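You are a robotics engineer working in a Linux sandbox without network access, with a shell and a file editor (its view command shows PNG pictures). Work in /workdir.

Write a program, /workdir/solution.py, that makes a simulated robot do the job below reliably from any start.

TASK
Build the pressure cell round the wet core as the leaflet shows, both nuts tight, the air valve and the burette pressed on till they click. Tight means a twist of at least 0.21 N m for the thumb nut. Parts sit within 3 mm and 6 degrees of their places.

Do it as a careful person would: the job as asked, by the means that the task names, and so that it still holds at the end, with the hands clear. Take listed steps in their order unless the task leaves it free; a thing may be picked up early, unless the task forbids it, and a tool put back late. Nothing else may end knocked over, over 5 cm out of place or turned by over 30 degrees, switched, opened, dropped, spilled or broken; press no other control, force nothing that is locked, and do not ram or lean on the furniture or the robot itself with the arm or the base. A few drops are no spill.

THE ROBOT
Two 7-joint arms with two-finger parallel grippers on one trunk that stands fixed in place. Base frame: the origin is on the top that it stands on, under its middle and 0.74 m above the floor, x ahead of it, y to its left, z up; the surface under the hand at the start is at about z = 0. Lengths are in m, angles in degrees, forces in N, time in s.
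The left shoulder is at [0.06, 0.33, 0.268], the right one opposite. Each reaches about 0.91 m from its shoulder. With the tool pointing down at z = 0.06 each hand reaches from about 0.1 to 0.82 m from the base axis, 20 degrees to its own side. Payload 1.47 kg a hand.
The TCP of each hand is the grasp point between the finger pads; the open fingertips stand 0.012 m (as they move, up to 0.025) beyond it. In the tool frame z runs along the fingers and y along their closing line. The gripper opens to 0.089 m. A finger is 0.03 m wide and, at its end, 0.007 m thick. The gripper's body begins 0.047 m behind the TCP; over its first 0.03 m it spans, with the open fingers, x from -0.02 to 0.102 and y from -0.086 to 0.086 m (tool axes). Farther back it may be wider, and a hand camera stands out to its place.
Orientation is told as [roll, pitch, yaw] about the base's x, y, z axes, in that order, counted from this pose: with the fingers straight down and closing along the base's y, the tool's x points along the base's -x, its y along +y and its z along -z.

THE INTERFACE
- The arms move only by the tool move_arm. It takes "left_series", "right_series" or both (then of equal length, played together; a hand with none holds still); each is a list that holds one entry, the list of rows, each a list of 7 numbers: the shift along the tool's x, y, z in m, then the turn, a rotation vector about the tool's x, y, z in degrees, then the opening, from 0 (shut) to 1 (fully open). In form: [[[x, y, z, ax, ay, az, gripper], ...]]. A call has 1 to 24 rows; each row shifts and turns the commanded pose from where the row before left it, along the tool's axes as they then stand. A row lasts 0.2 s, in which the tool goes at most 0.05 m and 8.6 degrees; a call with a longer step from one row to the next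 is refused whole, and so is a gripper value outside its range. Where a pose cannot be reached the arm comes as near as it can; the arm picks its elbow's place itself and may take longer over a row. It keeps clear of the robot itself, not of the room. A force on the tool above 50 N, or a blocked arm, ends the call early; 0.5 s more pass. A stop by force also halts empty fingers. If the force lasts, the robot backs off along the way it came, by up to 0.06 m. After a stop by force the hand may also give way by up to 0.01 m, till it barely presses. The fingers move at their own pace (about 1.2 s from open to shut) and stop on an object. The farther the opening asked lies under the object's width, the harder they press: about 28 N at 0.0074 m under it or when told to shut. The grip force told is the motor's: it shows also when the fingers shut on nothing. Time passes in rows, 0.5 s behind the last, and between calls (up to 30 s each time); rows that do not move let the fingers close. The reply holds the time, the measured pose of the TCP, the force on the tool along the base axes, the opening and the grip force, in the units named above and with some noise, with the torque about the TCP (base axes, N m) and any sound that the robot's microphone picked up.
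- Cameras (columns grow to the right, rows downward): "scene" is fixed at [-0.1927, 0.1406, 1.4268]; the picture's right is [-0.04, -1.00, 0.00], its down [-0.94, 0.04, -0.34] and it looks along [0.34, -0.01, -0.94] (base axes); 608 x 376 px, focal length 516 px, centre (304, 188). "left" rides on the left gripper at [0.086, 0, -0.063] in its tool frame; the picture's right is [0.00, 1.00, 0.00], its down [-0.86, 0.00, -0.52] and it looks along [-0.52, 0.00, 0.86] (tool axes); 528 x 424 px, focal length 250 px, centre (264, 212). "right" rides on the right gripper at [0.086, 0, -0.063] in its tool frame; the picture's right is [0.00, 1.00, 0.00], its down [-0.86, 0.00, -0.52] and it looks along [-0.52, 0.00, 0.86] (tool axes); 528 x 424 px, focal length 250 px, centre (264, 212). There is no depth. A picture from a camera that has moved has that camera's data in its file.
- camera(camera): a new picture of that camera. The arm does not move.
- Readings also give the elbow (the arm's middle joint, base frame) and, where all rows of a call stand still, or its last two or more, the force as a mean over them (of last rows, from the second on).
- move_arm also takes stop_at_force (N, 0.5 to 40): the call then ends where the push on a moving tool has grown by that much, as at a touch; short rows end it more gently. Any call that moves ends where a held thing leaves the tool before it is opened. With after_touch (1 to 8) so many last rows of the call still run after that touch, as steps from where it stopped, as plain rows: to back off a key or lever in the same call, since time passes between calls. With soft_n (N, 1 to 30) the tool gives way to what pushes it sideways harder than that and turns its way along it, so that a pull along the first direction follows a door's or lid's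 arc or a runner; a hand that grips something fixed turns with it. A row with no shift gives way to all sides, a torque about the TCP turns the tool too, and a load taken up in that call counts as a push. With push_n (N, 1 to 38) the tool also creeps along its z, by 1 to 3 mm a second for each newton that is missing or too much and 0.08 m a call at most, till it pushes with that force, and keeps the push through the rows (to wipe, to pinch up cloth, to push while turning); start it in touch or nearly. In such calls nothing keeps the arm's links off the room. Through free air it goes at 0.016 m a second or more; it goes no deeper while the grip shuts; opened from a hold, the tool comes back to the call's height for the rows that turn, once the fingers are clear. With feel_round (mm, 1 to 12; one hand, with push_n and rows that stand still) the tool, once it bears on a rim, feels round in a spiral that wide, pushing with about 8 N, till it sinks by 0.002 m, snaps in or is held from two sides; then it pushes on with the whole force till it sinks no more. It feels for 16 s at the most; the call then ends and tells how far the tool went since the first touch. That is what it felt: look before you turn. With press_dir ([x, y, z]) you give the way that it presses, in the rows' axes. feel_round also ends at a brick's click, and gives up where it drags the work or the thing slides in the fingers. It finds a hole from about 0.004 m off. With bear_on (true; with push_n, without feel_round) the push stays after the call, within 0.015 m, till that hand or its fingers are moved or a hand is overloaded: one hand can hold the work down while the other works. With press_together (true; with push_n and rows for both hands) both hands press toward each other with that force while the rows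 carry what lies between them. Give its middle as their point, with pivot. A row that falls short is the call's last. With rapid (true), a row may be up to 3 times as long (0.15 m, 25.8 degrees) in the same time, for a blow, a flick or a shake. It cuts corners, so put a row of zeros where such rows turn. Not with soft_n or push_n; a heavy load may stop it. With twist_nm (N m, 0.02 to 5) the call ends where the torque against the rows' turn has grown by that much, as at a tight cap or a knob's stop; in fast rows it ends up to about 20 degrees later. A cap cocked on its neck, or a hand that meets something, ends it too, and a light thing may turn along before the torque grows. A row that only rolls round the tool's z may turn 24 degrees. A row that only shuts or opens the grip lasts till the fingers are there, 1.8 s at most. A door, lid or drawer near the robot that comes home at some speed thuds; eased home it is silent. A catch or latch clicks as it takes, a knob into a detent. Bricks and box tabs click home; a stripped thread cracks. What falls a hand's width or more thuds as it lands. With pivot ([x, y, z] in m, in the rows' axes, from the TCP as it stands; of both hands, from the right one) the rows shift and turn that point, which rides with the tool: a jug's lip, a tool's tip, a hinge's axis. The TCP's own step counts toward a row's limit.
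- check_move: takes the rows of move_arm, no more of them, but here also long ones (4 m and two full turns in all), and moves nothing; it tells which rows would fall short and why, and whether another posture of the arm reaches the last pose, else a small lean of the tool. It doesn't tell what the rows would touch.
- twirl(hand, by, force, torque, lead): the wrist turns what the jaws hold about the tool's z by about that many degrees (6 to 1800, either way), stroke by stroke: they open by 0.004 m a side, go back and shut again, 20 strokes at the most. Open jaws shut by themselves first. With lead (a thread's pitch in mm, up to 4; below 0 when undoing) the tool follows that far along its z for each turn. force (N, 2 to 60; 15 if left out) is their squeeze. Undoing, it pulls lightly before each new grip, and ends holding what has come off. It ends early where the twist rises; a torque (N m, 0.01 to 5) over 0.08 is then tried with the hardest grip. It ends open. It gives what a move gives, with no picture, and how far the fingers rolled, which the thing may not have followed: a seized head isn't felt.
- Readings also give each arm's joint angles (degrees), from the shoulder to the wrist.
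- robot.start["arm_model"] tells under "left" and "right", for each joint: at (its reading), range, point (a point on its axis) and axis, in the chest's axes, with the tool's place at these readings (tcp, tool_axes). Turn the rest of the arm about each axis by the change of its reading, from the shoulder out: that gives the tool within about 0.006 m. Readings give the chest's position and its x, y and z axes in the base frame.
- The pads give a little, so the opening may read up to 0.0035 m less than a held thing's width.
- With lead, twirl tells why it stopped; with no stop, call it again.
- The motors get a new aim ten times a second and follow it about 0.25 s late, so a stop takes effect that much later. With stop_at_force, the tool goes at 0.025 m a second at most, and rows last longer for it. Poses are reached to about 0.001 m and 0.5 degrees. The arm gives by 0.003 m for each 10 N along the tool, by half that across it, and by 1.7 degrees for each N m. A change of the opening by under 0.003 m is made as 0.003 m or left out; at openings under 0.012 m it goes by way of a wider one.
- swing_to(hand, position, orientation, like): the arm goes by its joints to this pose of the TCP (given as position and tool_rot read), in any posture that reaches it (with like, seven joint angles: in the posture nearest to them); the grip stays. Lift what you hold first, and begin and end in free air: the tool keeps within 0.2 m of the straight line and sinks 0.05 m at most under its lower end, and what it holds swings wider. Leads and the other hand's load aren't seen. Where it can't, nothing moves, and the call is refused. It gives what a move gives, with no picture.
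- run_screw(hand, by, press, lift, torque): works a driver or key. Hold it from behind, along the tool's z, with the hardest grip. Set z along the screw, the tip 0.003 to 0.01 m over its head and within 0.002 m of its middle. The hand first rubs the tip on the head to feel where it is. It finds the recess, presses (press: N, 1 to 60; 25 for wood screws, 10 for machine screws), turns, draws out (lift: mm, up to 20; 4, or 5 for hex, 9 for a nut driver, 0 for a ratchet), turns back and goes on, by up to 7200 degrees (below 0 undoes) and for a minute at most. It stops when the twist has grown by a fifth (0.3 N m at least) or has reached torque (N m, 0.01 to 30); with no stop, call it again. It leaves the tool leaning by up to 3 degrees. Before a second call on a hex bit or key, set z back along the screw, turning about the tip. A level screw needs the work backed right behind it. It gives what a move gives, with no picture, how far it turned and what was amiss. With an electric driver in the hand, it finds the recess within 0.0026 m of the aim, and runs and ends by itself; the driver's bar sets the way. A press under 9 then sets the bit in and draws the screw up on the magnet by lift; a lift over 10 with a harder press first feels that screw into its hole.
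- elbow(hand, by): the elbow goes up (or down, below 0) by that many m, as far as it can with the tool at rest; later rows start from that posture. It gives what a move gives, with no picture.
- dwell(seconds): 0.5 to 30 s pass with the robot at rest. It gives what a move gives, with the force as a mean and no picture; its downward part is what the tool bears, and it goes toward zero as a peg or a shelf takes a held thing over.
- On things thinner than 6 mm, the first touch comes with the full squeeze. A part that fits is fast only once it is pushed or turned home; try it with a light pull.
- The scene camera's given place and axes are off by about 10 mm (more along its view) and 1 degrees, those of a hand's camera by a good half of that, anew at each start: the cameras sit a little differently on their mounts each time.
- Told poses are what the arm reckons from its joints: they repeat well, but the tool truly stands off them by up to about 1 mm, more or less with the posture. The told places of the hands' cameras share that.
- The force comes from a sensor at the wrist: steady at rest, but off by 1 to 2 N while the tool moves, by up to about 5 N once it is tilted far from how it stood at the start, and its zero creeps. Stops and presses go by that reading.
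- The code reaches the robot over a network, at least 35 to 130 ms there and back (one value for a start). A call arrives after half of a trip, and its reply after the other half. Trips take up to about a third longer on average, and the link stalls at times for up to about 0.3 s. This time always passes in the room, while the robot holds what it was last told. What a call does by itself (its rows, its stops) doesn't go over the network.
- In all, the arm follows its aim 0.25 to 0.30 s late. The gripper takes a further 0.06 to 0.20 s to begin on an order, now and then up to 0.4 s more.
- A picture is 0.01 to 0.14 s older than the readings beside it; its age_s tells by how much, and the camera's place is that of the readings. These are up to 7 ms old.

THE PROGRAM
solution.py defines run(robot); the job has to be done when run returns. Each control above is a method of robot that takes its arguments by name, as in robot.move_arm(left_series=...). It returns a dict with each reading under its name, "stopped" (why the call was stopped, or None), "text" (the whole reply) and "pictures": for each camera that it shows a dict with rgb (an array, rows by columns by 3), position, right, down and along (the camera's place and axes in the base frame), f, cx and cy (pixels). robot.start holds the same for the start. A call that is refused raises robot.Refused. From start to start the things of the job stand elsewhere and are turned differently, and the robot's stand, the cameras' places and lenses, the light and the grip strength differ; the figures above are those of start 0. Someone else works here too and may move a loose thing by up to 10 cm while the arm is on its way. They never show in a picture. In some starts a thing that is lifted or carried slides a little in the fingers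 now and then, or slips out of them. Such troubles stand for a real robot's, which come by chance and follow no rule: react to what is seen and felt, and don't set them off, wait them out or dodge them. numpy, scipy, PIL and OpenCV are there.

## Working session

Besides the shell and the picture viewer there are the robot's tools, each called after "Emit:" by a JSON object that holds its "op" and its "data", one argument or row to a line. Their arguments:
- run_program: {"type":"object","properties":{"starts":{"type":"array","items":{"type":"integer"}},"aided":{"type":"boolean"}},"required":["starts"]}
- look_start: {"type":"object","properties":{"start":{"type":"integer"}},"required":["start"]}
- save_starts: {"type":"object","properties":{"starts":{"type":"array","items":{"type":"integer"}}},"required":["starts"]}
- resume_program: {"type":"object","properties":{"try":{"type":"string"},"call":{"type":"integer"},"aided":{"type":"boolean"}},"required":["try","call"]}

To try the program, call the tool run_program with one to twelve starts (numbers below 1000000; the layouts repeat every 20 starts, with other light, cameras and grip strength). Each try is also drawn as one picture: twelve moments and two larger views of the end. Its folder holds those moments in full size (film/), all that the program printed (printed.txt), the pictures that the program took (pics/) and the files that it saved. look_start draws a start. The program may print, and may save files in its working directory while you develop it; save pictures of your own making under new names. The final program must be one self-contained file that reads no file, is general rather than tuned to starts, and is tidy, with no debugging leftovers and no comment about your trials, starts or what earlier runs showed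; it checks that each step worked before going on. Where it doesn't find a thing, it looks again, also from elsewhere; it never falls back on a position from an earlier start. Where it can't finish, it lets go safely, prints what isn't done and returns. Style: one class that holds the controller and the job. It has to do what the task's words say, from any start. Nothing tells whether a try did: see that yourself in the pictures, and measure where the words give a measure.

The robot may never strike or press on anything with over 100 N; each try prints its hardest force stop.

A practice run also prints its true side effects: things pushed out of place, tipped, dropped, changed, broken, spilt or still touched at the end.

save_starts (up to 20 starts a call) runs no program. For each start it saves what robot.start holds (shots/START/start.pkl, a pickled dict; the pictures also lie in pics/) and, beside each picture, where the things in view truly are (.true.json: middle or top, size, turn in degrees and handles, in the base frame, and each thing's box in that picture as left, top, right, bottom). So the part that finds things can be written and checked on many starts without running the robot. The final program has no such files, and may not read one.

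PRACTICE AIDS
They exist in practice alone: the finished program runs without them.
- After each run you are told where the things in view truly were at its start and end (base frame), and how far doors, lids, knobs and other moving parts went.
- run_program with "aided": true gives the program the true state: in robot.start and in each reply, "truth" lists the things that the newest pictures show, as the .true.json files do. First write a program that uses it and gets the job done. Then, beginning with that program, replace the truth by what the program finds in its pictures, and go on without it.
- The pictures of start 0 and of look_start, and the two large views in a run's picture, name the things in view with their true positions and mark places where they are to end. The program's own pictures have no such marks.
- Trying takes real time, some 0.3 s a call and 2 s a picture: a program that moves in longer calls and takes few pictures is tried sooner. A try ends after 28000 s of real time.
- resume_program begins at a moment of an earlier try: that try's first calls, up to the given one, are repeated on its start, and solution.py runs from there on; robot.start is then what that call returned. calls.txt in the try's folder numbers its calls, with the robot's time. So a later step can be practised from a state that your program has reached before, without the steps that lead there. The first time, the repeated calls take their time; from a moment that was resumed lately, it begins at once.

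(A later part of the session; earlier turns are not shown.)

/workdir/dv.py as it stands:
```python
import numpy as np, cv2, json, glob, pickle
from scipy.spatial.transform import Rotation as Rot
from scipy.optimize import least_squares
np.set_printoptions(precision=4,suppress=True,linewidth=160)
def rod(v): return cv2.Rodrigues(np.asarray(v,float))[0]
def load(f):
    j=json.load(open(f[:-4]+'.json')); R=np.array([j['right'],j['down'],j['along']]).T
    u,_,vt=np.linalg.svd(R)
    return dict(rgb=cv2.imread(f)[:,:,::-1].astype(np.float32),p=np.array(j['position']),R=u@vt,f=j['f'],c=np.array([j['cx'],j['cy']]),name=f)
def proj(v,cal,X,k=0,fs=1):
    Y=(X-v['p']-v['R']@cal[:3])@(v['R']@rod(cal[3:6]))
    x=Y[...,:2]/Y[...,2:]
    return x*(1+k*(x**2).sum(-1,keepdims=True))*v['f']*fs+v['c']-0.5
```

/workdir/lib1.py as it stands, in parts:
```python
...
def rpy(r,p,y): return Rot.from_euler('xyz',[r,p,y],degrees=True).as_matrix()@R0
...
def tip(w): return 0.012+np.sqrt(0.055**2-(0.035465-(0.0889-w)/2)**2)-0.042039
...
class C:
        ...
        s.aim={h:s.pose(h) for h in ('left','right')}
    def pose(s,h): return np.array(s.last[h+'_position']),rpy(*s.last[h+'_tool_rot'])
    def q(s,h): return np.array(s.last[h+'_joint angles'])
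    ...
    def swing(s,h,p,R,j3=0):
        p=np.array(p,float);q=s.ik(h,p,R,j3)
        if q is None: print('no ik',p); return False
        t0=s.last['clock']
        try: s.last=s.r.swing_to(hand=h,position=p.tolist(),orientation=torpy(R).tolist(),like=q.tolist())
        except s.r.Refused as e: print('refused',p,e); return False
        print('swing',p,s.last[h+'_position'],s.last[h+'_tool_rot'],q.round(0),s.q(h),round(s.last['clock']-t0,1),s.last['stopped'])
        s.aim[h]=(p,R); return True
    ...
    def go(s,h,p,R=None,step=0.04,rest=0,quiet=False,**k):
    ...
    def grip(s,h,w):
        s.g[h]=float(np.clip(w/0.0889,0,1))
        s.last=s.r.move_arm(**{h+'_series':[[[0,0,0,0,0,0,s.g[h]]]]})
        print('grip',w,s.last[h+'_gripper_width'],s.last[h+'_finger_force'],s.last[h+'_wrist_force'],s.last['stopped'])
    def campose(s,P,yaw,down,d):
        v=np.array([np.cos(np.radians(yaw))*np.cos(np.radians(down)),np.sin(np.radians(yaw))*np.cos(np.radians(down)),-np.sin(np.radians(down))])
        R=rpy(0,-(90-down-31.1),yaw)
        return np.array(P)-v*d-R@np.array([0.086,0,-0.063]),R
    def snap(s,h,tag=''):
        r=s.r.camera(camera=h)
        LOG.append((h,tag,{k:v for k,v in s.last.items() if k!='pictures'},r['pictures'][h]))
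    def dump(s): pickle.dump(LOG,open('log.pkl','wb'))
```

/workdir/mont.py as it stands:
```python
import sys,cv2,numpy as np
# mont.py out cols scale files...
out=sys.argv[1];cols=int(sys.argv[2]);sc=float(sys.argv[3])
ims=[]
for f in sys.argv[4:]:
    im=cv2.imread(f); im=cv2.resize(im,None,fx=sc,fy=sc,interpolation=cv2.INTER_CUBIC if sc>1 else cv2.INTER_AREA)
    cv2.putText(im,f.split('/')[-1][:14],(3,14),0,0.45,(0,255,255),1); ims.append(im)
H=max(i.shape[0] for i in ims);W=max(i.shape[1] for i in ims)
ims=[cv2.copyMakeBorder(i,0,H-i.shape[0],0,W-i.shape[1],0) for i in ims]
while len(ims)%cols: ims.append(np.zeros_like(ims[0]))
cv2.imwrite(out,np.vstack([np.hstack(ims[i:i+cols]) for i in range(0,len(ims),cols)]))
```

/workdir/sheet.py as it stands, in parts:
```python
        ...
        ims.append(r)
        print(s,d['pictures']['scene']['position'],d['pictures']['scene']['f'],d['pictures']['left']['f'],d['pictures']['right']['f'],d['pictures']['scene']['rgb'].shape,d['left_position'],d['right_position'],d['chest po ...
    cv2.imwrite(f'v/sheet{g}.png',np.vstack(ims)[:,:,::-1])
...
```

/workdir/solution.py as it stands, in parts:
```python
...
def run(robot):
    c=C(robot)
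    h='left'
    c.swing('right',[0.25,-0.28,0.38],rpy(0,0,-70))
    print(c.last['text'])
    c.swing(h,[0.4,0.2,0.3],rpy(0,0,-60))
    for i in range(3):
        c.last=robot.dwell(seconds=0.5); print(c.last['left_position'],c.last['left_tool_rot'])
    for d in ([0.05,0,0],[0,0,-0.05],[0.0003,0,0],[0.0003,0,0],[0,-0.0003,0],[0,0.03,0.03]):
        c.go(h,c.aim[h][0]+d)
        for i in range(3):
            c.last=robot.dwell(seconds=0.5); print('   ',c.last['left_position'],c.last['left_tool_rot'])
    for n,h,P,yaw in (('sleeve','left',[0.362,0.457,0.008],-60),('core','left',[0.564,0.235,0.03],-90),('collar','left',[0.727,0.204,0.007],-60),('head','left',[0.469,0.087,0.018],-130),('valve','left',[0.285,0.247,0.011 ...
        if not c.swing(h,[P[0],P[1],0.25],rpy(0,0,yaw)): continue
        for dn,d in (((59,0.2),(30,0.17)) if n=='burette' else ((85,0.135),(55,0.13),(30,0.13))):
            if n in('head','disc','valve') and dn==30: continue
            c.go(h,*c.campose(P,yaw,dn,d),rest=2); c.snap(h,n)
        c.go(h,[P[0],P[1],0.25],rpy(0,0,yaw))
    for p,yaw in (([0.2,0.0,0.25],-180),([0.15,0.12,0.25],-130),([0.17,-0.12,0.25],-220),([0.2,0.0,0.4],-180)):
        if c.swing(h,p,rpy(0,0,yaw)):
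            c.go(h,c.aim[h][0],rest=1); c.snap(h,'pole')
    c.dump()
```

```bash
cd /workdir; cat > fitbase.py <<'E'
from dv import *
import sys
from scipy.ndimage import map_coordinates
names='x y yaw a1 a2 b t c d h r s H sr px pr ph nr nh cx2'.split()
G0=dict(x=0.420,y=0.1746,yaw=np.radians(-135),a1=0.074,a2=0.137,b=0.05,t=0.006,c=0.063,d=0.0385,h=0.034,r=0.028,s=0.047,H=0.145,sr=0.003,px=0.113,pr=0.0125,ph=0.026,nr=0.004,nh=0.038,cx2=0.063)
def contour(g,cam):
    Rz=rod([0,0,g['yaw']]);o=np.array([g['x'],g['y'],0]);e=(cam-o)@Rz
    out=[]
    def seg(a,b,n,tag,lo=0.06,hi=0.94):
        a=np.array(a);b=np.array(b);t=np.linspace(lo,hi,n)[:,None];out.append((a+(b-a)*t,np.tile(b-a,(n,1)),tag))
    def circ(x,r,z,n,tag):
        t=np.arange(n)*2*np.pi/n;out.append((np.c_[x+r*np.cos(t),r*np.sin(t),0*t+z],np.c_[-np.sin(t),np.cos(t),0*t],tag))
    def box(x0,x1,y,z0,z1,tag,top):
        for sg in(1,-1):
            near=sg*e[1]>y
            seg([x0,sg*y,z0 if near else z1],[x1,sg*y,z0 if near else z1],20,tag)
            if near and top: seg([x0,sg*y,z1],[x1,sg*y,z1],20,tag+'top')
        for x,near in((x0,e[0]<x0),(x1,e[0]>x1)):
            z=z0 if near else z1
            seg([x,-y,z],[x,-0.016,z],5,tag);seg([x,y,z],[x,0.016,z],5,tag)
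            if near and top: seg([x,-y,z1],[x,y,z1],10,tag+'top')
    box(-g['a1'],g['a2'],g['b'],0,g['t'],'plate',0)
    box(-g['c'],g['cx2'],g['d'],g['t'],g['h'],'block',1)
    circ(0,g['r'],g['h'],30,'recess')
    circ(g['px'],g['pr'],g['ph'],16,'port')
    circ(g['px'],g['nr'],g['nh'],8,'nip')
    for sg in (1,-1):
        x=sg*g['s'];u=np.array([-e[1],e[0]-x,0]);u/=np.linalg.norm(u)
        for k in(1,-1): seg([x,0,g['h']]+k*u*g['sr'],[x,0,g['H']]+k*u*g['sr'],14,'stud')
        w=np.array([u[1],-u[0],0]);out.append((np.array([[x,0,g['H']]-w*g['sr']]*3),np.array([u]*3),'tip'))
    X=np.vstack([a for a,b,c in out]);T=np.vstack([b for a,b,c in out]);tags=sum([[c]*len(a) for a,b,c in out],[])
    return X@Rz.T+o,T@Rz.T,np.array(tags)
def search(v,u,n,L):
    s=np.arange(-L-1,L+1.01,0.25);t=np.c_[-n[:,1],n[:,0]]
    pts=u[:,None,None]+s[None,:,None,None]*n[:,None,None]+np.array([-1,0,1])[None,None,:,None]*t[:,None,None]
    pr=np.stack([map_coordinates(v['rgb'][:,:,c],[pts[...,1],pts[...,0]],order=1,mode='nearest').mean(2) for c in range(3)],-1)
    d=np.linalg.norm(pr[:,8:]-pr[:,:-8],axis=-1);s=s[4:-4]
    k=(d*np.exp(-0.5*(s/L)**2)).argmax(1);
    w=np.maximum(d-0.6*d[np.arange(len(k)),k][:,None],0)*(np.abs(s[None]-s[k][:,None])<1.6)
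    ok=(d.max(1)>10)&(u>3).all(1)&(u[:,0]<524)&(u[:,1]<420)&(pr.max(2).min(1)>0)
    ok&=~((u[:,1]>275)&(np.abs(u[:,0]-264)>80))
    return (w*s).sum(1)/(w.sum(1)+1e-9),ok
def fit(V,x,free,Ls):
    for L in Ls:
        obs=[];g=dict(zip(names,x[6:]))
        for v in V:
            X,T,tg=contour(g,v['p']);u=proj(v,x,X);t=proj(v,x,X+T*1e-4)-u;n=np.c_[t[:,1],-t[:,0]];n/=np.linalg.norm(n,axis=1,keepdims=True)
            s,ok=search(v,u,n,L);obs.append((u+n*s[:,None],n,ok&((L<4)|np.isin(tg,['plate','block']))))
        def res(y):
            z=x.copy();z[free]=y;g=dict(zip(names,z[6:]))
            return np.concatenate([(((proj(v,z,contour(g,v['p'])[0])-u)*n).sum(1))[ok] for v,(u,n,ok) in zip(V,obs)]+[(z-x)*100])
        r=least_squares(res,x[free],loss='cauchy',f_scale=L/6,x_scale=0.001,max_nfev=12);x=x.copy();x[free]=r.x
        print(L,np.median(np.abs(r.fun)))
    return x
def draw(V,x,out,sc=2):
    g=dict(zip(names,x[6:]));ims=[]
    for v in V:
        im=cv2.resize(v['rgb'].astype(np.uint8),None,fx=sc,fy=sc,interpolation=cv2.INTER_CUBIC)
        u=(proj(v,x,contour(g,v['p'])[0])+0.5)*sc-0.5
        for p in u: cv2.circle(im,(int(round(p[0])),int(round(p[1]))),1,(255,0,255),-1)
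        ims.append(im[100*sc:360*sc,80*sc:400*sc])
    cv2.imwrite(out,np.vstack([np.hstack(ims[i:i+3]) for i in range(0,len(ims),3)])[:,:,::-1])
if __name__=='__main__':
    V=[load(f) for f in sorted(glob.glob('runs/005_start0/pics/*_left.png'))[1:11]]
    x=np.r_[0.0001,-0.0076,0.0039,0.0061,-0.0034,0.0067,[G0[n] for n in names]]
    x=fit(V,x,[6,7,8],[10,8,6])
    x=fit(V,x,list(range(16)),[6,5,4])
    x=fit(V,x,list(range(len(x))),[3.9,3.9,3,3,2,2])
    print(x[:6],{n:round(float(a),4) for n,a in zip(names,x[6:])});np.save('base0.npy',x)
    draw(V[1:7],x,'v/m.png')
E
time python3 fitbase.py
```

```text
10 1.45853203083862
8 0.5785188304100154
6 0.5201271357666786
6 0.29916238831813613
5 0.27880714536516404
4 0.2529489827760143
3.9 0.3141691767363146
3.9 0.3237578774079544
3 0.2902814242999703
3 0.2892223436507082
2 0.26034324213008325
2 0.2531151537012888
[-0.0002 -0.0075  0.0012  0.0063 -0.0024  0.004 ] {'x': 0.4127, 'y': 0.1815, 'yaw': -2.3524, 'a1': 0.0751, 'a2': 0.1359, 'b': 0.05, 't': 0.0079, 'c': 0.0629, 'd': 0.0385, 'h': 0.034, 'r': 0.0283, 's': 0.0476, 'H': 0.1443, 'sr': 0.0028, 'px': 0.1104, 'pr': 0.0089, 'ph': 0.0293, 'nr': 0.0072, 'nh': 0.0383, 'cx2': 0.063}
real	0m9.694s
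user	0m16.232s
sys	0m0.077s
```

View /workdir/v/m.png

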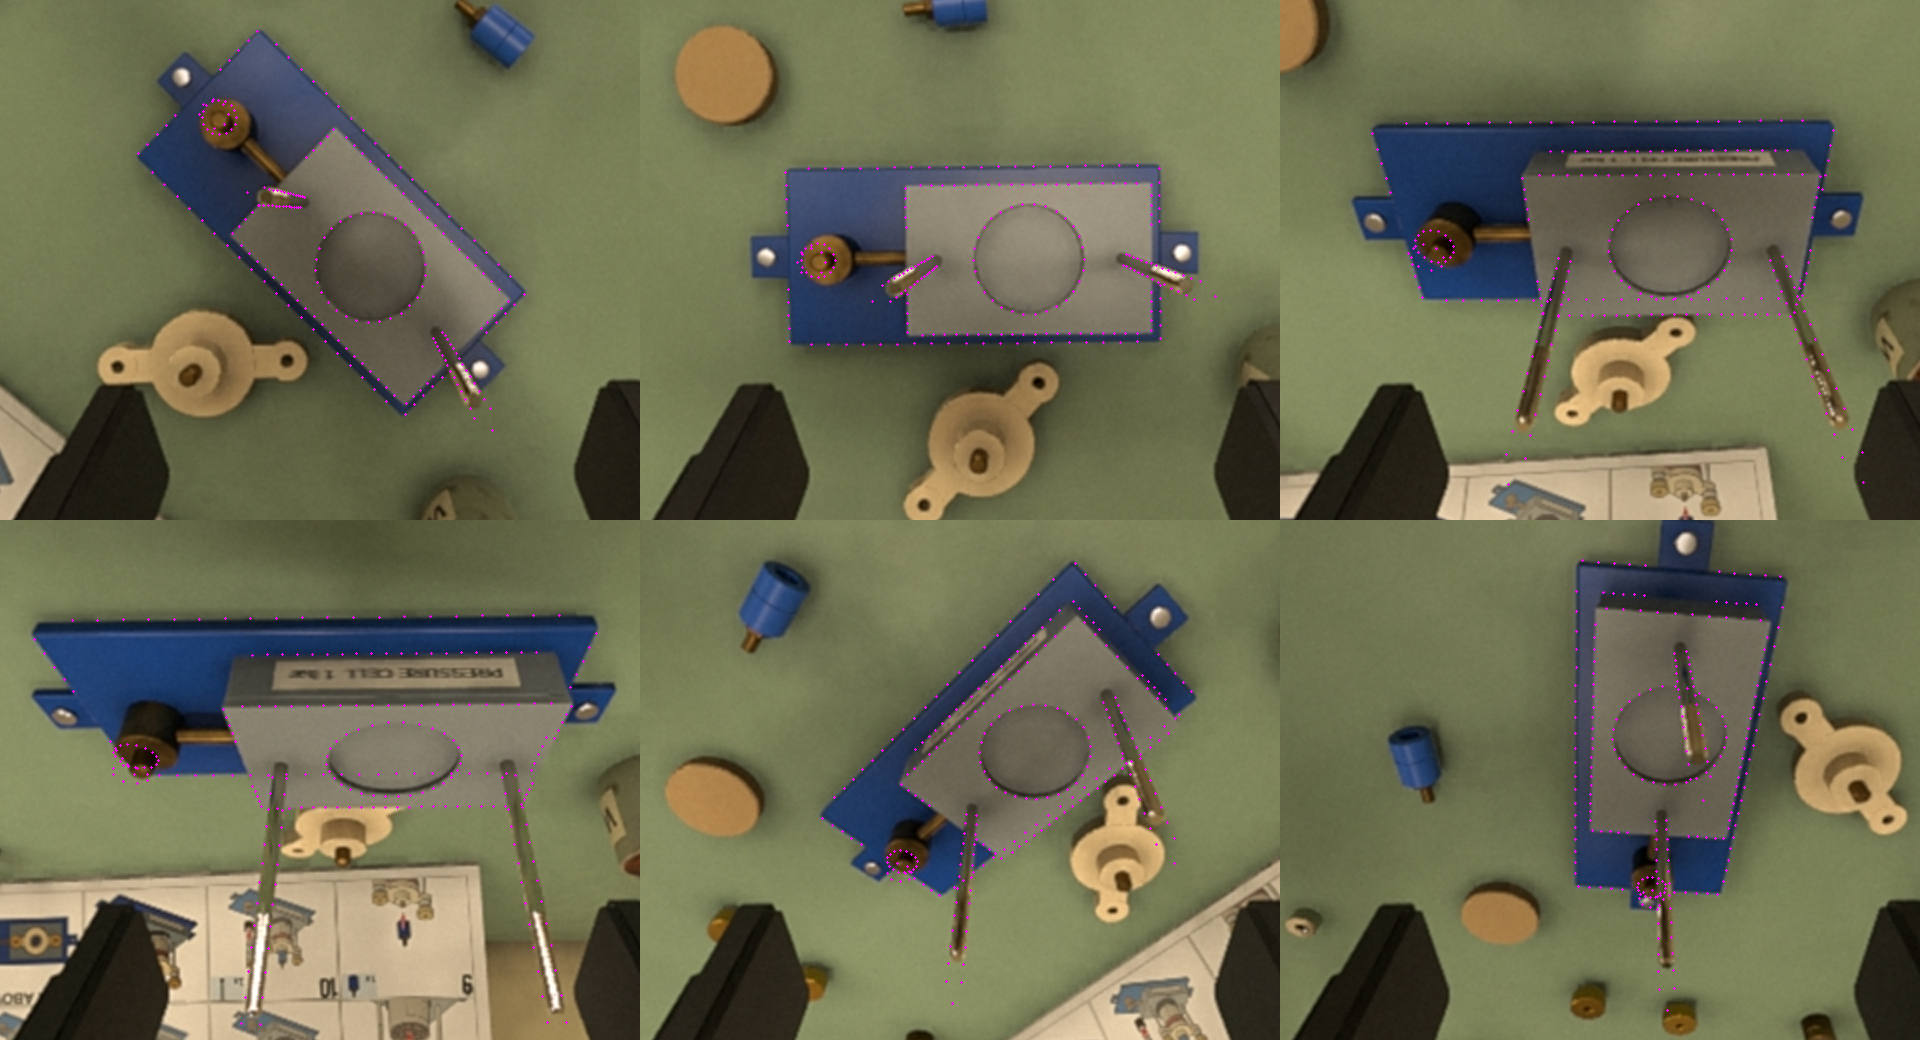

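```bash
cd /workdir; cp lib1.py solution.py; cat >> solution.py <<'E'
def run(robot):
    c=C(robot)
    h='left'
    c.swing('right',[0.25,-0.28,0.38],rpy(0,0,-70))
    B=np.array([0.4127,0.1815,0]);a=-2.3524;u=np.array([np.cos(a),np.sin(a),0]);v=np.array([-u[1],u[0],0])
    c.swing(h,B+[0,0,0.22],rpy(0,0,-44.8))
    for P,yaw,dn,d in ((B+u*0.108+[0,0,0.03],-44.8,60,0.15),(B+u*0.108+[0,0,0.03],-44.8,25,0.15),(B+u*0.108+[0,0,0.03],-44.8,85,0.2),(B+[0,0,0.12],-44.8,60,0.16),(B+[0,0,0.12],-44.8,25,0.16),(B+[0,0,0.12],-44.8,85,0.14)):
        c.go(h,*c.campose(P,yaw,dn,d),rest=3); c.snap(h,'base')
    c.go(h,B+[0,0,0.2],rpy(0,0,-44.8))
    for w in (0.0889,0.06,0.03,0.0):
        c.grip(h,w); c.snap(h,'fingers')
    for n,P,z,yaw in (('recess',B,0.03,-134.8),('block',B+v*0.03+u*0.028,0.034,-134.8),('stud',B+u*0.0475,0.135,-134.8),('stud',B-u*0.0475,0.135,-134.8),('nipple',B+u*0.108,0.04,-44.8),('port',B+u*0.108+v*0.014,0.028,-134.8),('table',B+v*0.1+u*0.1,0,-134.8)):
        c.go(h,P+[0,0,0.19],rpy(0,0,yaw))
        c.go(h,P+[0,0,z+0.025+0.012],rest=2,quiet=True)
        c.go(h,P+[0,0,z+0.025-0.012],step=0.001,stop_at_force=2,quiet=True)
        c.last=robot.dwell(seconds=0.5)
        F=c.last[h+'_wrist_force']
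        print('TOUCH',n,c.last[h+'_position'],F,'tip z',c.last[h+'_position'][2]-tip(0))
        c.go(h,P+[0,0,0.19],quiet=True)
    c.grip(h,0.0889)
    for p,yaw,pit in (([0.2,0.0,0.25],-180,0),([0.15,0.12,0.25],-130,0),([0.2,-0.12,0.25],-220,0),([0.25,0.0,0.4],-180,-20),([0.2,0.0,0.12],-180,-30),([0.15,0.12,0.12],-140,-30)):
        if c.swing(h,np.array(p)*[1,1,0]+[0,0,max(p[2],0.25)],rpy(0,0,yaw)):
            c.go(h,p,rpy(0,pit,yaw),rest=2); c.snap(h,'pole')
            c.go(h,np.array(p)*[1,1,0]+[0,0,max(p[2],0.25)],rpy(0,0,yaw))
    c.swing(h,[0.2,0.55,0.35],rpy(0,0,-30))
    h='right'
    for p,yaw,pit in (([0.1,-0.12,0.25],-250,0),([0.15,-0.1,0.12],-230,-30)):
        if c.swing(h,np.array(p)*[1,1,0]+[0,0,max(p[2],0.25)],rpy(0,0,yaw)):
            c.go(h,p,rpy(0,pit,yaw),rest=2); c.snap(h,'pole')
            c.go(h,np.array(p)*[1,1,0]+[0,0,max(p[2],0.25)],rpy(0,0,yaw))
    c.dump()
E
```

```text
(no output)
```

Emit:
{"op": "run_program", "data": {
  "starts": [0]
}}

```text
start 0: the program ran to its end; ended at 137 s after 92 calls; force stops 4, the hardest at 53 N; side effects: none; picture: runs/007_start0/film.png
truly, at the start (base frame, m): porous disc middle [0.224, 0.134, 0.006], turned 146.0 degrees; seal sleeve middle [0.362, 0.457, 0.008], turned -158.0 degrees; wet core middle [0.564, 0.235, 0.025], turned -22.0 degrees; seal collar middle [0.727, 0.204, 0.007], turned 145.0 degrees; cell head middle [0.469, 0.087, 0.018], turned 92.0 degrees; spacer middle [0.159, -0.078, 0.005], turned 176.0 degrees; spacer middle [0.109, 0.219, 0.005], turned -148.0 degrees; air valve middle [0.285, 0.247, 0.011], turned -129.0 degrees; burette middle [0.319, -0.134, 0.064], turned 134.0 degrees; thumb nut middle [0.202, 0.023, 0.008], turned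 -122.0 degrees; thumb nut middle [0.243, -0.042, 0.008], turned -68.0 degrees; leaflet middle [0.532, -0.123, 0.133], turned -130.0 degrees
truly, at the end (base frame, m): porous disc middle [0.224, 0.134, 0.006], turned 146.0 degrees; seal sleeve middle [0.362, 0.457, 0.008], turned -158.0 degrees; wet core middle [0.564, 0.235, 0.025], turned -22.0 degrees; seal collar middle [0.727, 0.204, 0.007], turned 145.0 degrees; cell head middle [0.469, 0.087, 0.018], turned 92.0 degrees; spacer middle [0.159, -0.078, 0.005], turned 176.0 degrees; spacer middle [0.109, 0.219, 0.005], turned -148.0 degrees; air valve middle [0.285, 0.247, 0.011], turned -129.0 degrees; burette middle [0.319, -0.134, 0.064], turned 134.0 degrees; thumb nut middle [0.202, 0.023, 0.008], turned -122.0 degrees; thumb nut middle [0.243, -0.042, 0.008], turned -68.0 degrees; leaflet middle [0.532, -0.123, 0.133], turned -130.0 degrees
15 0.12 0.25] [0.15, 0.12, 0.25] [0.1, -0.3, -129.9] [ 67. -52.   0. 154.   0.  78. 117.] [ 63.2 -52.3   2.5 153.7   2.2  78.3 114.4] 1.7 None
go [0.15 0.12 0.25] [0.15, 0.12, 0.2499] [0.0, -0.3, -130.0] F [0.1, -0.3, 0.1] None
go [0.15 0.12 0.25] [0.15, 0.12, 0.2499] [0.0, -0.3, -130.0] F [0.1, -0.3, 0.0] None
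swing [ 0.2  -0.12  0.25] [0.2005, -0.1205, 0.2503] [0.0, 0.2, 140.0] [ 73.  -0.   0. 114.   0.  67.  33.] [ 71.4  -0.5   1.3 113.8  -0.1  66.5  32.8] 2.5 None
go [ 0.2  -0.12  0.25] [0.2002, -0.1199, 0.2502] [-0.1, 0.1, 139.9] F [-0.1, -0.2, 0.0] None
go [ 0.2  -0.12  0.25] [0.2002, -0.1199, 0.2502] [-0.1, 0.1, 140.0] F [0.0, -0.1, 0.0] None
swing [0.25 0.   0.4 ] [0.25, 0.0005, 0.3999] [0.0, 0.2, -179.9] [ 60. -17.   0. 106.   0.  91.  60.] [ 62.1 -17.3  -1.6 106.3  -0.7  90.9  60.7] 1.5 None
go [0.25 0.   0.4 ] [0.2502, -0.0003, 0.3999] [0.0, -19.9, -179.9] F [0.2, -0.3, -0.1] None
go [0.25 0.   0.4 ] [0.2503, -0.0004, 0.4] [0.1, 0.1, -180.0] F [0.0, -0.2, -0.1] None
swing [0.2  0.   0.25] [0.2, -0.0003, 0.2496] [0.1, 0.1, 180.0] [ 67. -22.   0. 135.   0.  67.  67.] [ 64.4 -22.5   2.3 135.5   0.9  66.8  66.2] 1.4 None
go [0.2  0.   0.12] [0.2002, -0.0002, 0.1203] [-0.1, -29.8, -179.9] F [0.2, -0.3, 0.0] None
go [0.2  0.   0.25] [0.2002, 0.0001, 0.2502] [0.1, -0.1, 179.9] F [0.0, -0.3, 0.1] None
swing [0.15 0.12 0.25] [0.1503, 0.1208, 0.2494] [0.2, 0.2, -140.0] [ 67. -52.   0. 154.   0.  78. 107.] [ 67.5 -52.2  -0.4 153.8  -0.6  78.3 107.4] 1.6 None
go [0.15 0.12 0.12] [0.1497, 0.1199, 0.1204] [-0.1, -30.1, -140.0] F [0.4, -0.3, 0.0] None
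go [0.15 0.12 0.25] [0.15, 0.1192, 0.2502] [0.2, 0.0, -140.2] F [0.3, -0.4, 0.1] None
swing [0.2  0.55 0.35] [0.1999, 0.5506, 0.3499] [0.2, -0.2, -29.8] [-58. -42.   0. 132.   0.  90.  92.] [-57.2 -42.3  -0.3 132.5  -0.1  89.7  92.8] 3.3 None
swing [ 0.1  -0.12  0.25] [0.1003, -0.1199, 0.2501] [0.2, 0.0, 110.0] [ 79. -56.   0. 155.   0.  81. 149.] [ 74.6 -55.7   3.1 155.1   2.7  80.8 145.9] 5.5 None
go [ 0.1  -0.12  0.25] [0.1003, -0.1199, 0.2501] [0.2, 0.0, 110.1] F [-0.3, 0.4, 0.1] None
go [ 0.1  -0.12  0.25] [0.1003, -0.1199, 0.2501] [0.2, 0.0, 110.1] F [-0.2, 0.3, 0.2] None
swing [ 0.15 -0.1   0.25] [0.1501, -0.0999, 0.25] [-0.2, -0.1, 130.1] [ 69. -47.   0. 151.   0.  76. 119.] [ 69.7 -47.6  -0.8 151.6  -0.6  75.8 119.2] 1.4 None
go [ 0.15 -0.1   0.12] [0.15, -0.0999, 0.1201] [0.2, -30.0, 130.1] F [-0.5, 0.2, 0.4] None
go [ 0.15 -0.1   0.25] [0.1495, -0.1, 0.2499] [-0.1, -0.1, 129.9] F [-0.6, 0.3, 0.2] None
```

```bash
cd /workdir; sed -n '10,45p' runs/007_start0/printed.txt | cut -c1-220; ls runs/007_start0; python3 mont.py v/m.png 5 0.75 $(ls runs/007_start0/pics/*.png | grep -v 000_)
```

```text
grip 0.0889 0.0889 0.0 [-0.1, -0.3, 0.0] None
grip 0.06 0.0601 0.0 [0.3, -0.1, -0.2] None
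grip 0.03 0.0299 0.1 [0.1, -0.2, -0.2] None
grip 0.0 0.0 22.3 [-0.1, -0.2, -0.2] None
go [0.4127 0.1815 0.19  ] [0.4127, 0.1817, 0.1909] [-0.1, 0.1, -135.1] F [0.1, 0.1, 0.1] None
TOUCH recess [0.4125, 0.1817, 0.0539] [0.3, 0.0, 0.3] tip z 0.029677874182339352
go [0.4143 0.1405 0.19  ] [0.4133, 0.14, 0.1901] [-0.2, 0.1, -134.9] F [0.3, 0.2, -0.1] None
TOUCH block [0.4146, 0.1396, 0.0796] [0.0, -0.2, 0.2] tip z 0.05537787418233935
go [0.3792 0.1478 0.19  ] [0.3786, 0.1481, 0.1893] [0.1, 0.0, -134.6] F [-0.1, -0.1, 0.0] None
TOUCH stud [0.3791, 0.1476, 0.1506] [0.0, -0.2, 0.1] tip z 0.12637787418233937
go [0.4462 0.2152 0.19  ] [0.4463, 0.2161, 0.1899] [0.1, 0.0, -134.6] F [-0.2, -0.1, -0.3] None
TOUCH stud [0.4465, 0.2155, 0.1508] [-0.2, -0.3, 0.3] tip z 0.12657787418233934
go [0.3366 0.1048 0.19  ] [0.3361, 0.1054, 0.189] [0.3, 0.1, -45.1] F [-0.1, 0.0, -0.4] None
TOUCH nipple [0.3364, 0.1048, 0.0619] [0.2, -0.5, 0.3] tip z 0.037677874182339345
go [0.3466 0.095  0.19  ] [0.3462, 0.095, 0.1899] [-0.2, 0.1, -134.7] F [-0.1, -0.1, 0.1] None
TOUCH port [0.3462, 0.0951, 0.054] [-0.1, -0.3, 0.3] tip z 0.029777874182339348
go [0.4132 0.0401 0.19  ] [0.4131, 0.0404, 0.1899] [0.0, -0.3, -135.1] F [0.2, -0.2, 0.0] None
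TOUCH table [0.4133, 0.0397, 0.0239] [0.0, -0.1, 0.4] tip z -0.0003221258176606505
grip 0.0889 0.0884 0.0 [0.3, -0.1, -0.1] None
swing [0.2  0.   0.25] [0.1997, -0.0001, 0.2494] [0.0, 0.5, 180.0] [ 67. -22.   0. 135.   0.  67.  67.] [ 64.4 -22.6   2.6 135.6   0.6  66.8  66.5] 1.3 None
go [0.2  0.   0.25] [0.2004, 0.0001, 0.2497] [0.0, 0.1, 179.9] F [-0.1, -0.4, 0.0] None
go [0.2  0.   0.25] [0.2004, 0.0002, 0.2497] [0.0, 0.1, 179.9] F [-0.1, -0.4, 0.0] None
swing [0.15 0.12 0.25] [0.15, 0.12, 0.25] [0.1, -0.3, -129.9] [ 67. -52.   0. 154.   0.  78. 117.] [ 63.2 -52.3   2.5 153.7   2.2  78.3 114.4] 1.7 None
go [0.15 0.12 0.25] [0.15, 0.12, 0.2499] [0.0, -0.3, -130.0] F [0.1, -0.3, 0.1] None
go [0.15 0.12 0.25] [0.15, 0.12, 0.2499] [0.0, -0.3, -130.0] F [0.1, -0.3, 0.0] None
swing [ 0.2  -0.12  0.25] [0.2005, -0.1205, 0.2503] [0.0, 0.2, 140.0] [ 73.  -0.   0. 114.   0.  67.  33.] [ 71.4  -0.5   1.3 113.8  -0.1  66.5  32.8] 2.5 None
go [ 0.2  -0.12  0.25] [0.2002, -0.1199, 0.2502] [-0.1, 0.1, 139.9] F [-0.1, -0.2, 0.0] None
go [ 0.2  -0.12  0.25] [0.2002, -0.1199, 0.2502] [-0.1, 0.1, 140.0] F [0.0, -0.1, 0.0] None
swing [0.25 0.   0.4 ] [0.25, 0.0005, 0.3999] [0.0, 0.2, -179.9] [ 60. -17.   0. 106.   0.  91.  60.] [ 62.1 -17.3  -1.6 106.3  -0.7  90.9  60.7] 1.5 None
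go [0.25 0.   0.4 ] [0.2502, -0.0003, 0.3999] [0.0, -19.9, -179.9] F [0.2, -0.3, -0.1] None
go [0.25 0.   0.4 ] [0.2503, -0.0004, 0.4] [0.1, 0.1, -180.0] F [0.0, -0.2, -0.1] None
swing [0.2  0.   0.25] [0.2, -0.0003, 0.2496] [0.1, 0.1, 180.0] [ 67. -22.   0. 135.   0.  67.  67.] [ 64.4 -22.5   2.3 135.5   0.9  66.8  66.2] 1.4 None
go [0.2  0.   0.12] [0.2002, -0.0002, 0.1203] [-0.1, -29.8, -179.9] F [0.2, -0.3, 0.0] None
go [0.2  0.   0.25] [0.2002, 0.0001, 0.2502] [0.1, -0.1, 179.9] F [0.0, -0.3, 0.1] None
swing [0.15 0.12 0.25] [0.1503, 0.1208, 0.2494] [0.2, 0.2, -140.0] [ 67. -52.   0. 154.   0.  78. 107.] [ 67.5 -52.2  -0.4 153.8  -0.6  78.3 107.4] 1.6 None
go [0.15 0.12 0.12] [0.1497, 0.1199, 0.1204] [-0.1, -30.1, -140.0] F [0.4, -0.3, 0.0] None
calls.txt
film
film.png
log.pkl
pics
printed.txt
solution.py
```

View /workdir/v/m.png

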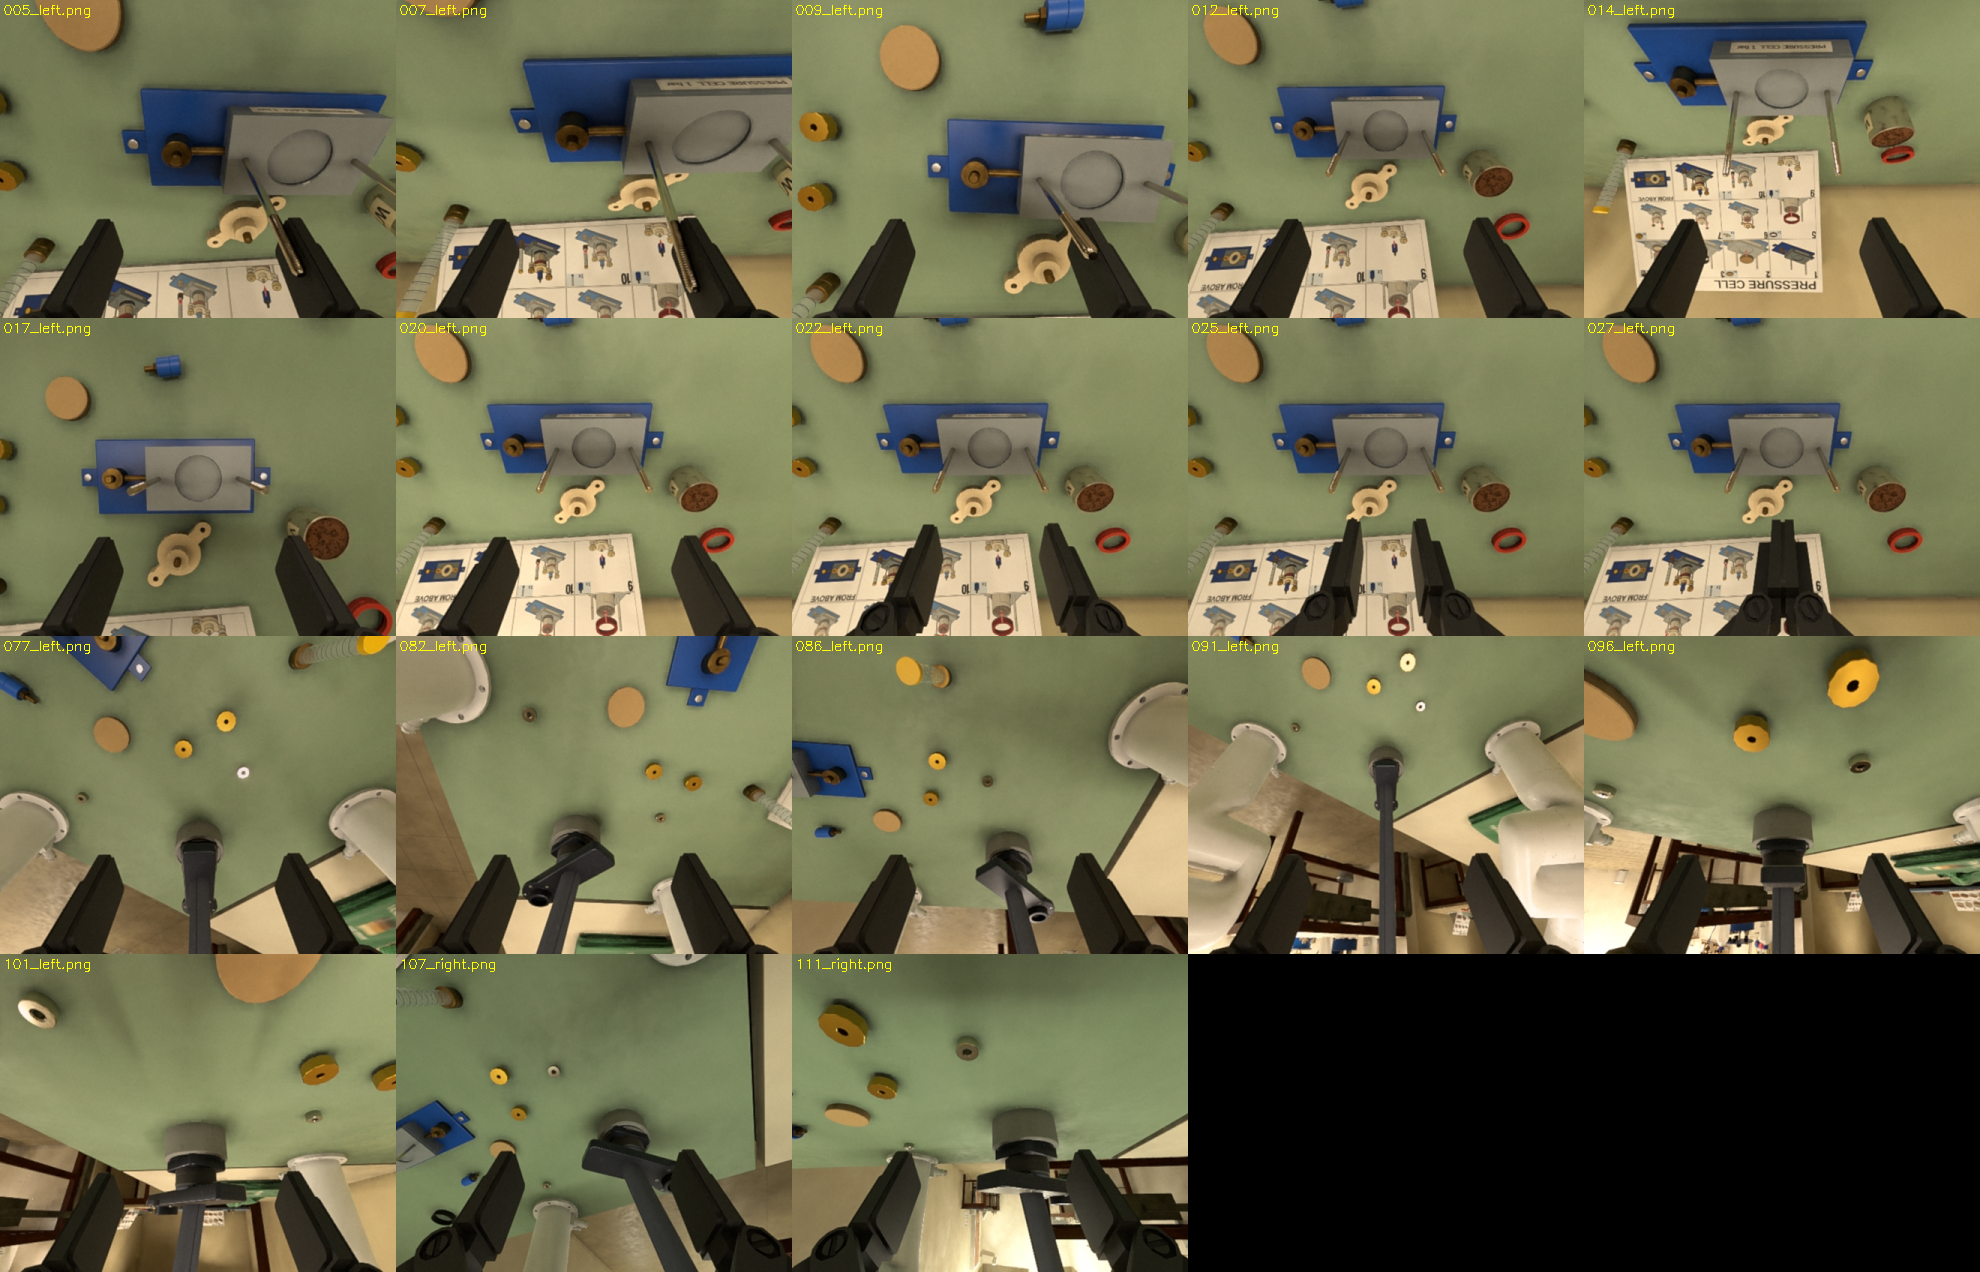

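```bash
cd /workdir; grep -n stop runs/007_start0/calls.txt | head; cp lib1.py solution.py; cat >> solution.py <<'E'
def run(robot):
    c=C(robot)
    c.swing('right',[0.25,-0.28,0.38],rpy(0,0,-70))
    P=np.array([0.3,0.3,0.25])
    c.swing('left',P,rpy(0,0,-180))
    p,R=c.campose(P+[0,0,0.1],90,10,0.3)
    c.swing('right',[0.3,0.0,0.33],rpy(0,0,-10))
    print(robot.check_move(right_series=[[[0,0,0.3,0,0,0,1],[0.25,0,0,0,0,0,1],[0,0.3,0,0,0,0,1]]])['text'])
    p,R=c.campose(P+[0,0,0.1],50,10,0.3)
    c.go('right',p,R,rest=2)
    for yaw,w in ((-220,0.0889),(-130,0.0889),(-130,0.06),(-130,0.025),(-40,0.025)):
        c.go('left',P,rpy(0,0,yaw),rest=2); c.grip('left',w); c.snap('right')
    c.dump()
E
```

```text
(no output)
```

Emit:
{"op": "run_program", "data": {
  "starts": [0]
}}

```text
start 0: the program ran to its end; ended at 27 s after 20 calls; force stops 0; side effects: none; picture: runs/008_start0/film.png
truly, at the start (base frame, m): porous disc middle [0.224, 0.134, 0.006], turned 146.0 degrees; seal sleeve middle [0.362, 0.457, 0.008], turned -158.0 degrees; wet core middle [0.564, 0.235, 0.025], turned -22.0 degrees; seal collar middle [0.727, 0.204, 0.007], turned 145.0 degrees; cell head middle [0.469, 0.087, 0.018], turned 92.0 degrees; spacer middle [0.159, -0.078, 0.005], turned 176.0 degrees; spacer middle [0.109, 0.219, 0.005], turned -148.0 degrees; air valve middle [0.285, 0.247, 0.011], turned -129.0 degrees; burette middle [0.319, -0.134, 0.064], turned 134.0 degrees; thumb nut middle [0.202, 0.023, 0.008], turned -122.0 degrees; thumb nut middle [0.243, -0.042, 0.008], turned -68.0 degrees; leaflet middle [0.532, -0.123, 0.133], turned -130.0 degrees
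truly, at the end (base frame, m): porous disc middle [0.224, 0.134, 0.006], turned 146.0 degrees; seal sleeve middle [0.362, 0.457, 0.008], turned -158.0 degrees; wet core middle [0.564, 0.235, 0.025], turned -22.0 degrees; seal collar middle [0.727, 0.204, 0.007], turned 145.0 degrees; cell head middle [0.469, 0.087, 0.018], turned 92.0 degrees
swing [ 0.25 -0.28  0.38] [0.2496, -0.2797, 0.3795] [0.1, 0.0, -70.0] [ 15. -53.   0. 132.  -0. 101. -95.] [ 14.5 -52.9   0.1 132.2   0.2 100.6 -95.4] 1.7 None
swing [0.3  0.3  0.25] [0.3003, 0.2998, 0.2498] [-0.2, -0.2, 179.9] [  7. -49.   0. 152.   0.  77.   7.] [  6.8 -48.3   0.4 151.9   0.1  76.6   7. ] 3.7 None
swing [0.3  0.   0.33] [0.2995, 0.0007, 0.3295] [-0.2, 0.0, -10.0] [  54.  -14.    0.  115.   -0.   79. -116.] [  52.8  -13.7    1.2  114.6    0.2   79.2 -116.1] 1.6 None
right hand would fall short: row 2, 3 (row 2: the arm would meet the robot's body; short by 0.024 m and 0.0 degrees; no clear posture reaches the last pose from here)
go [0.1769 0.1534 0.4255] [0.1774, 0.1539, 0.4254] [0.1, -48.6, 49.7] F [0.2, 0.7, 0.7] None
go [0.3  0.3  0.25] [0.3007, 0.3004, 0.2495] [-0.1, -0.1, 140.0] F [0.0, -0.1, -0.2] None
grip 0.0889 0.0889 0.0 [0.1, 0.0, -0.2] None
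go [0.3  0.3  0.25] [0.2996, 0.3002, 0.2497] [-0.1, 0.2, -130.1] F [-0.1, -0.2, -0.1] None
grip 0.0889 0.0889 0.1 [0.0, -0.3, 0.0] None
go [0.3  0.3  0.25] [0.2996, 0.3002, 0.2498] [-0.1, 0.2, -130.1] F [0.0, -0.2, 0.0] None
grip 0.06 0.0601 0.0 [0.1, -0.2, -0.1] None
go [0.3  0.3  0.25] [0.2996, 0.3002, 0.2498] [-0.1, 0.2, -130.1] F [0.2, 0.0, 0.0] None
grip 0.025 0.0249 0.0 [0.0, -0.2, 0.2] None
go [0.3  0.3  0.25] [0.3, 0.2997, 0.2499] [0.1, 0.3, -40.1] F [0.3, -0.2, 0.0] None
grip 0.025 0.0249 0.1 [0.1, -0.2, 0.1] None
```

```bash
cd /workdir; cat > /tmp/a.py <<'E'
from dv import *
R0=np.diag([-1.,1,-1])
L=pickle.load(open(sorted(glob.glob('runs/*start0'))[-1]+'/log.pkl','rb'))
ims=[]
for k,(h,tag,r,p) in enumerate(L[:4]):
    v=dict(p=p['position'],R=np.array([p['right'],p['down'],p['along']]).T,f=p['f'],c=np.array([p['cx'],p['cy']]))
    Rt=Rot.from_euler('xyz',r['left_tool_rot'],degrees=True).as_matrix()@R0
    a,z=np.meshgrid(np.arange(-0.12,0.12,0.0006),np.arange(-0.3,0.04,0.0006))
    X=np.array(r['left_position'])+a[...,None]*Rt[:,0 if k==0 else 1]+z[...,None]*Rt[:,2]
    u=proj(v,np.zeros(6),X).astype(np.float32)
    im=cv2.remap(p['rgb'],u[...,0],u[...,1],cv2.INTER_CUBIC)
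    im=(255*(im/255.)**0.6).astype(np.uint8)
    for x in np.arange(-0.1,0.11,0.02):
        c=int((x+0.12)/0.0006); im[::4,c]=(255,0,255); cv2.putText(im,str(round(x*1000)),(c-10,10),0,0.3,(255,255,0))
    for x in np.arange(-0.28,0.03,0.02):
        c=int((x+0.3)/0.0006); im[c,::4]=(255,0,255); cv2.putText(im,str(round(x*1000)),(0,c),0,0.3,(255,255,0))
    ims.append(im)
cv2.imwrite('v/m.png',np.hstack(ims)[:,:,::-1])
M=[]
for h,tag,r,p in pickle.load(open('runs/007_start0/log.pkl','rb')):
    R=Rot.from_euler('xyz',r[h+'_tool_rot'],degrees=True).as_matrix()@R0
    M.append(np.r_[R.T@(p['position']-r[h+'_position']),R.T@p['along'],R.T@p['right']])
print(np.array(M)[::2])
E
PYTHONPATH=. python3 /tmp/a.py
```

```text
Traceback (most recent call last):
  File "/tmp/a.py", line 1, in <module>
    from dv import *
  File "/workdir/dv.py", line 1, in <module>
    import numpy as np, cv2, json, glob, pickle
ModuleNotFoundError: No module named 'cv2'
```

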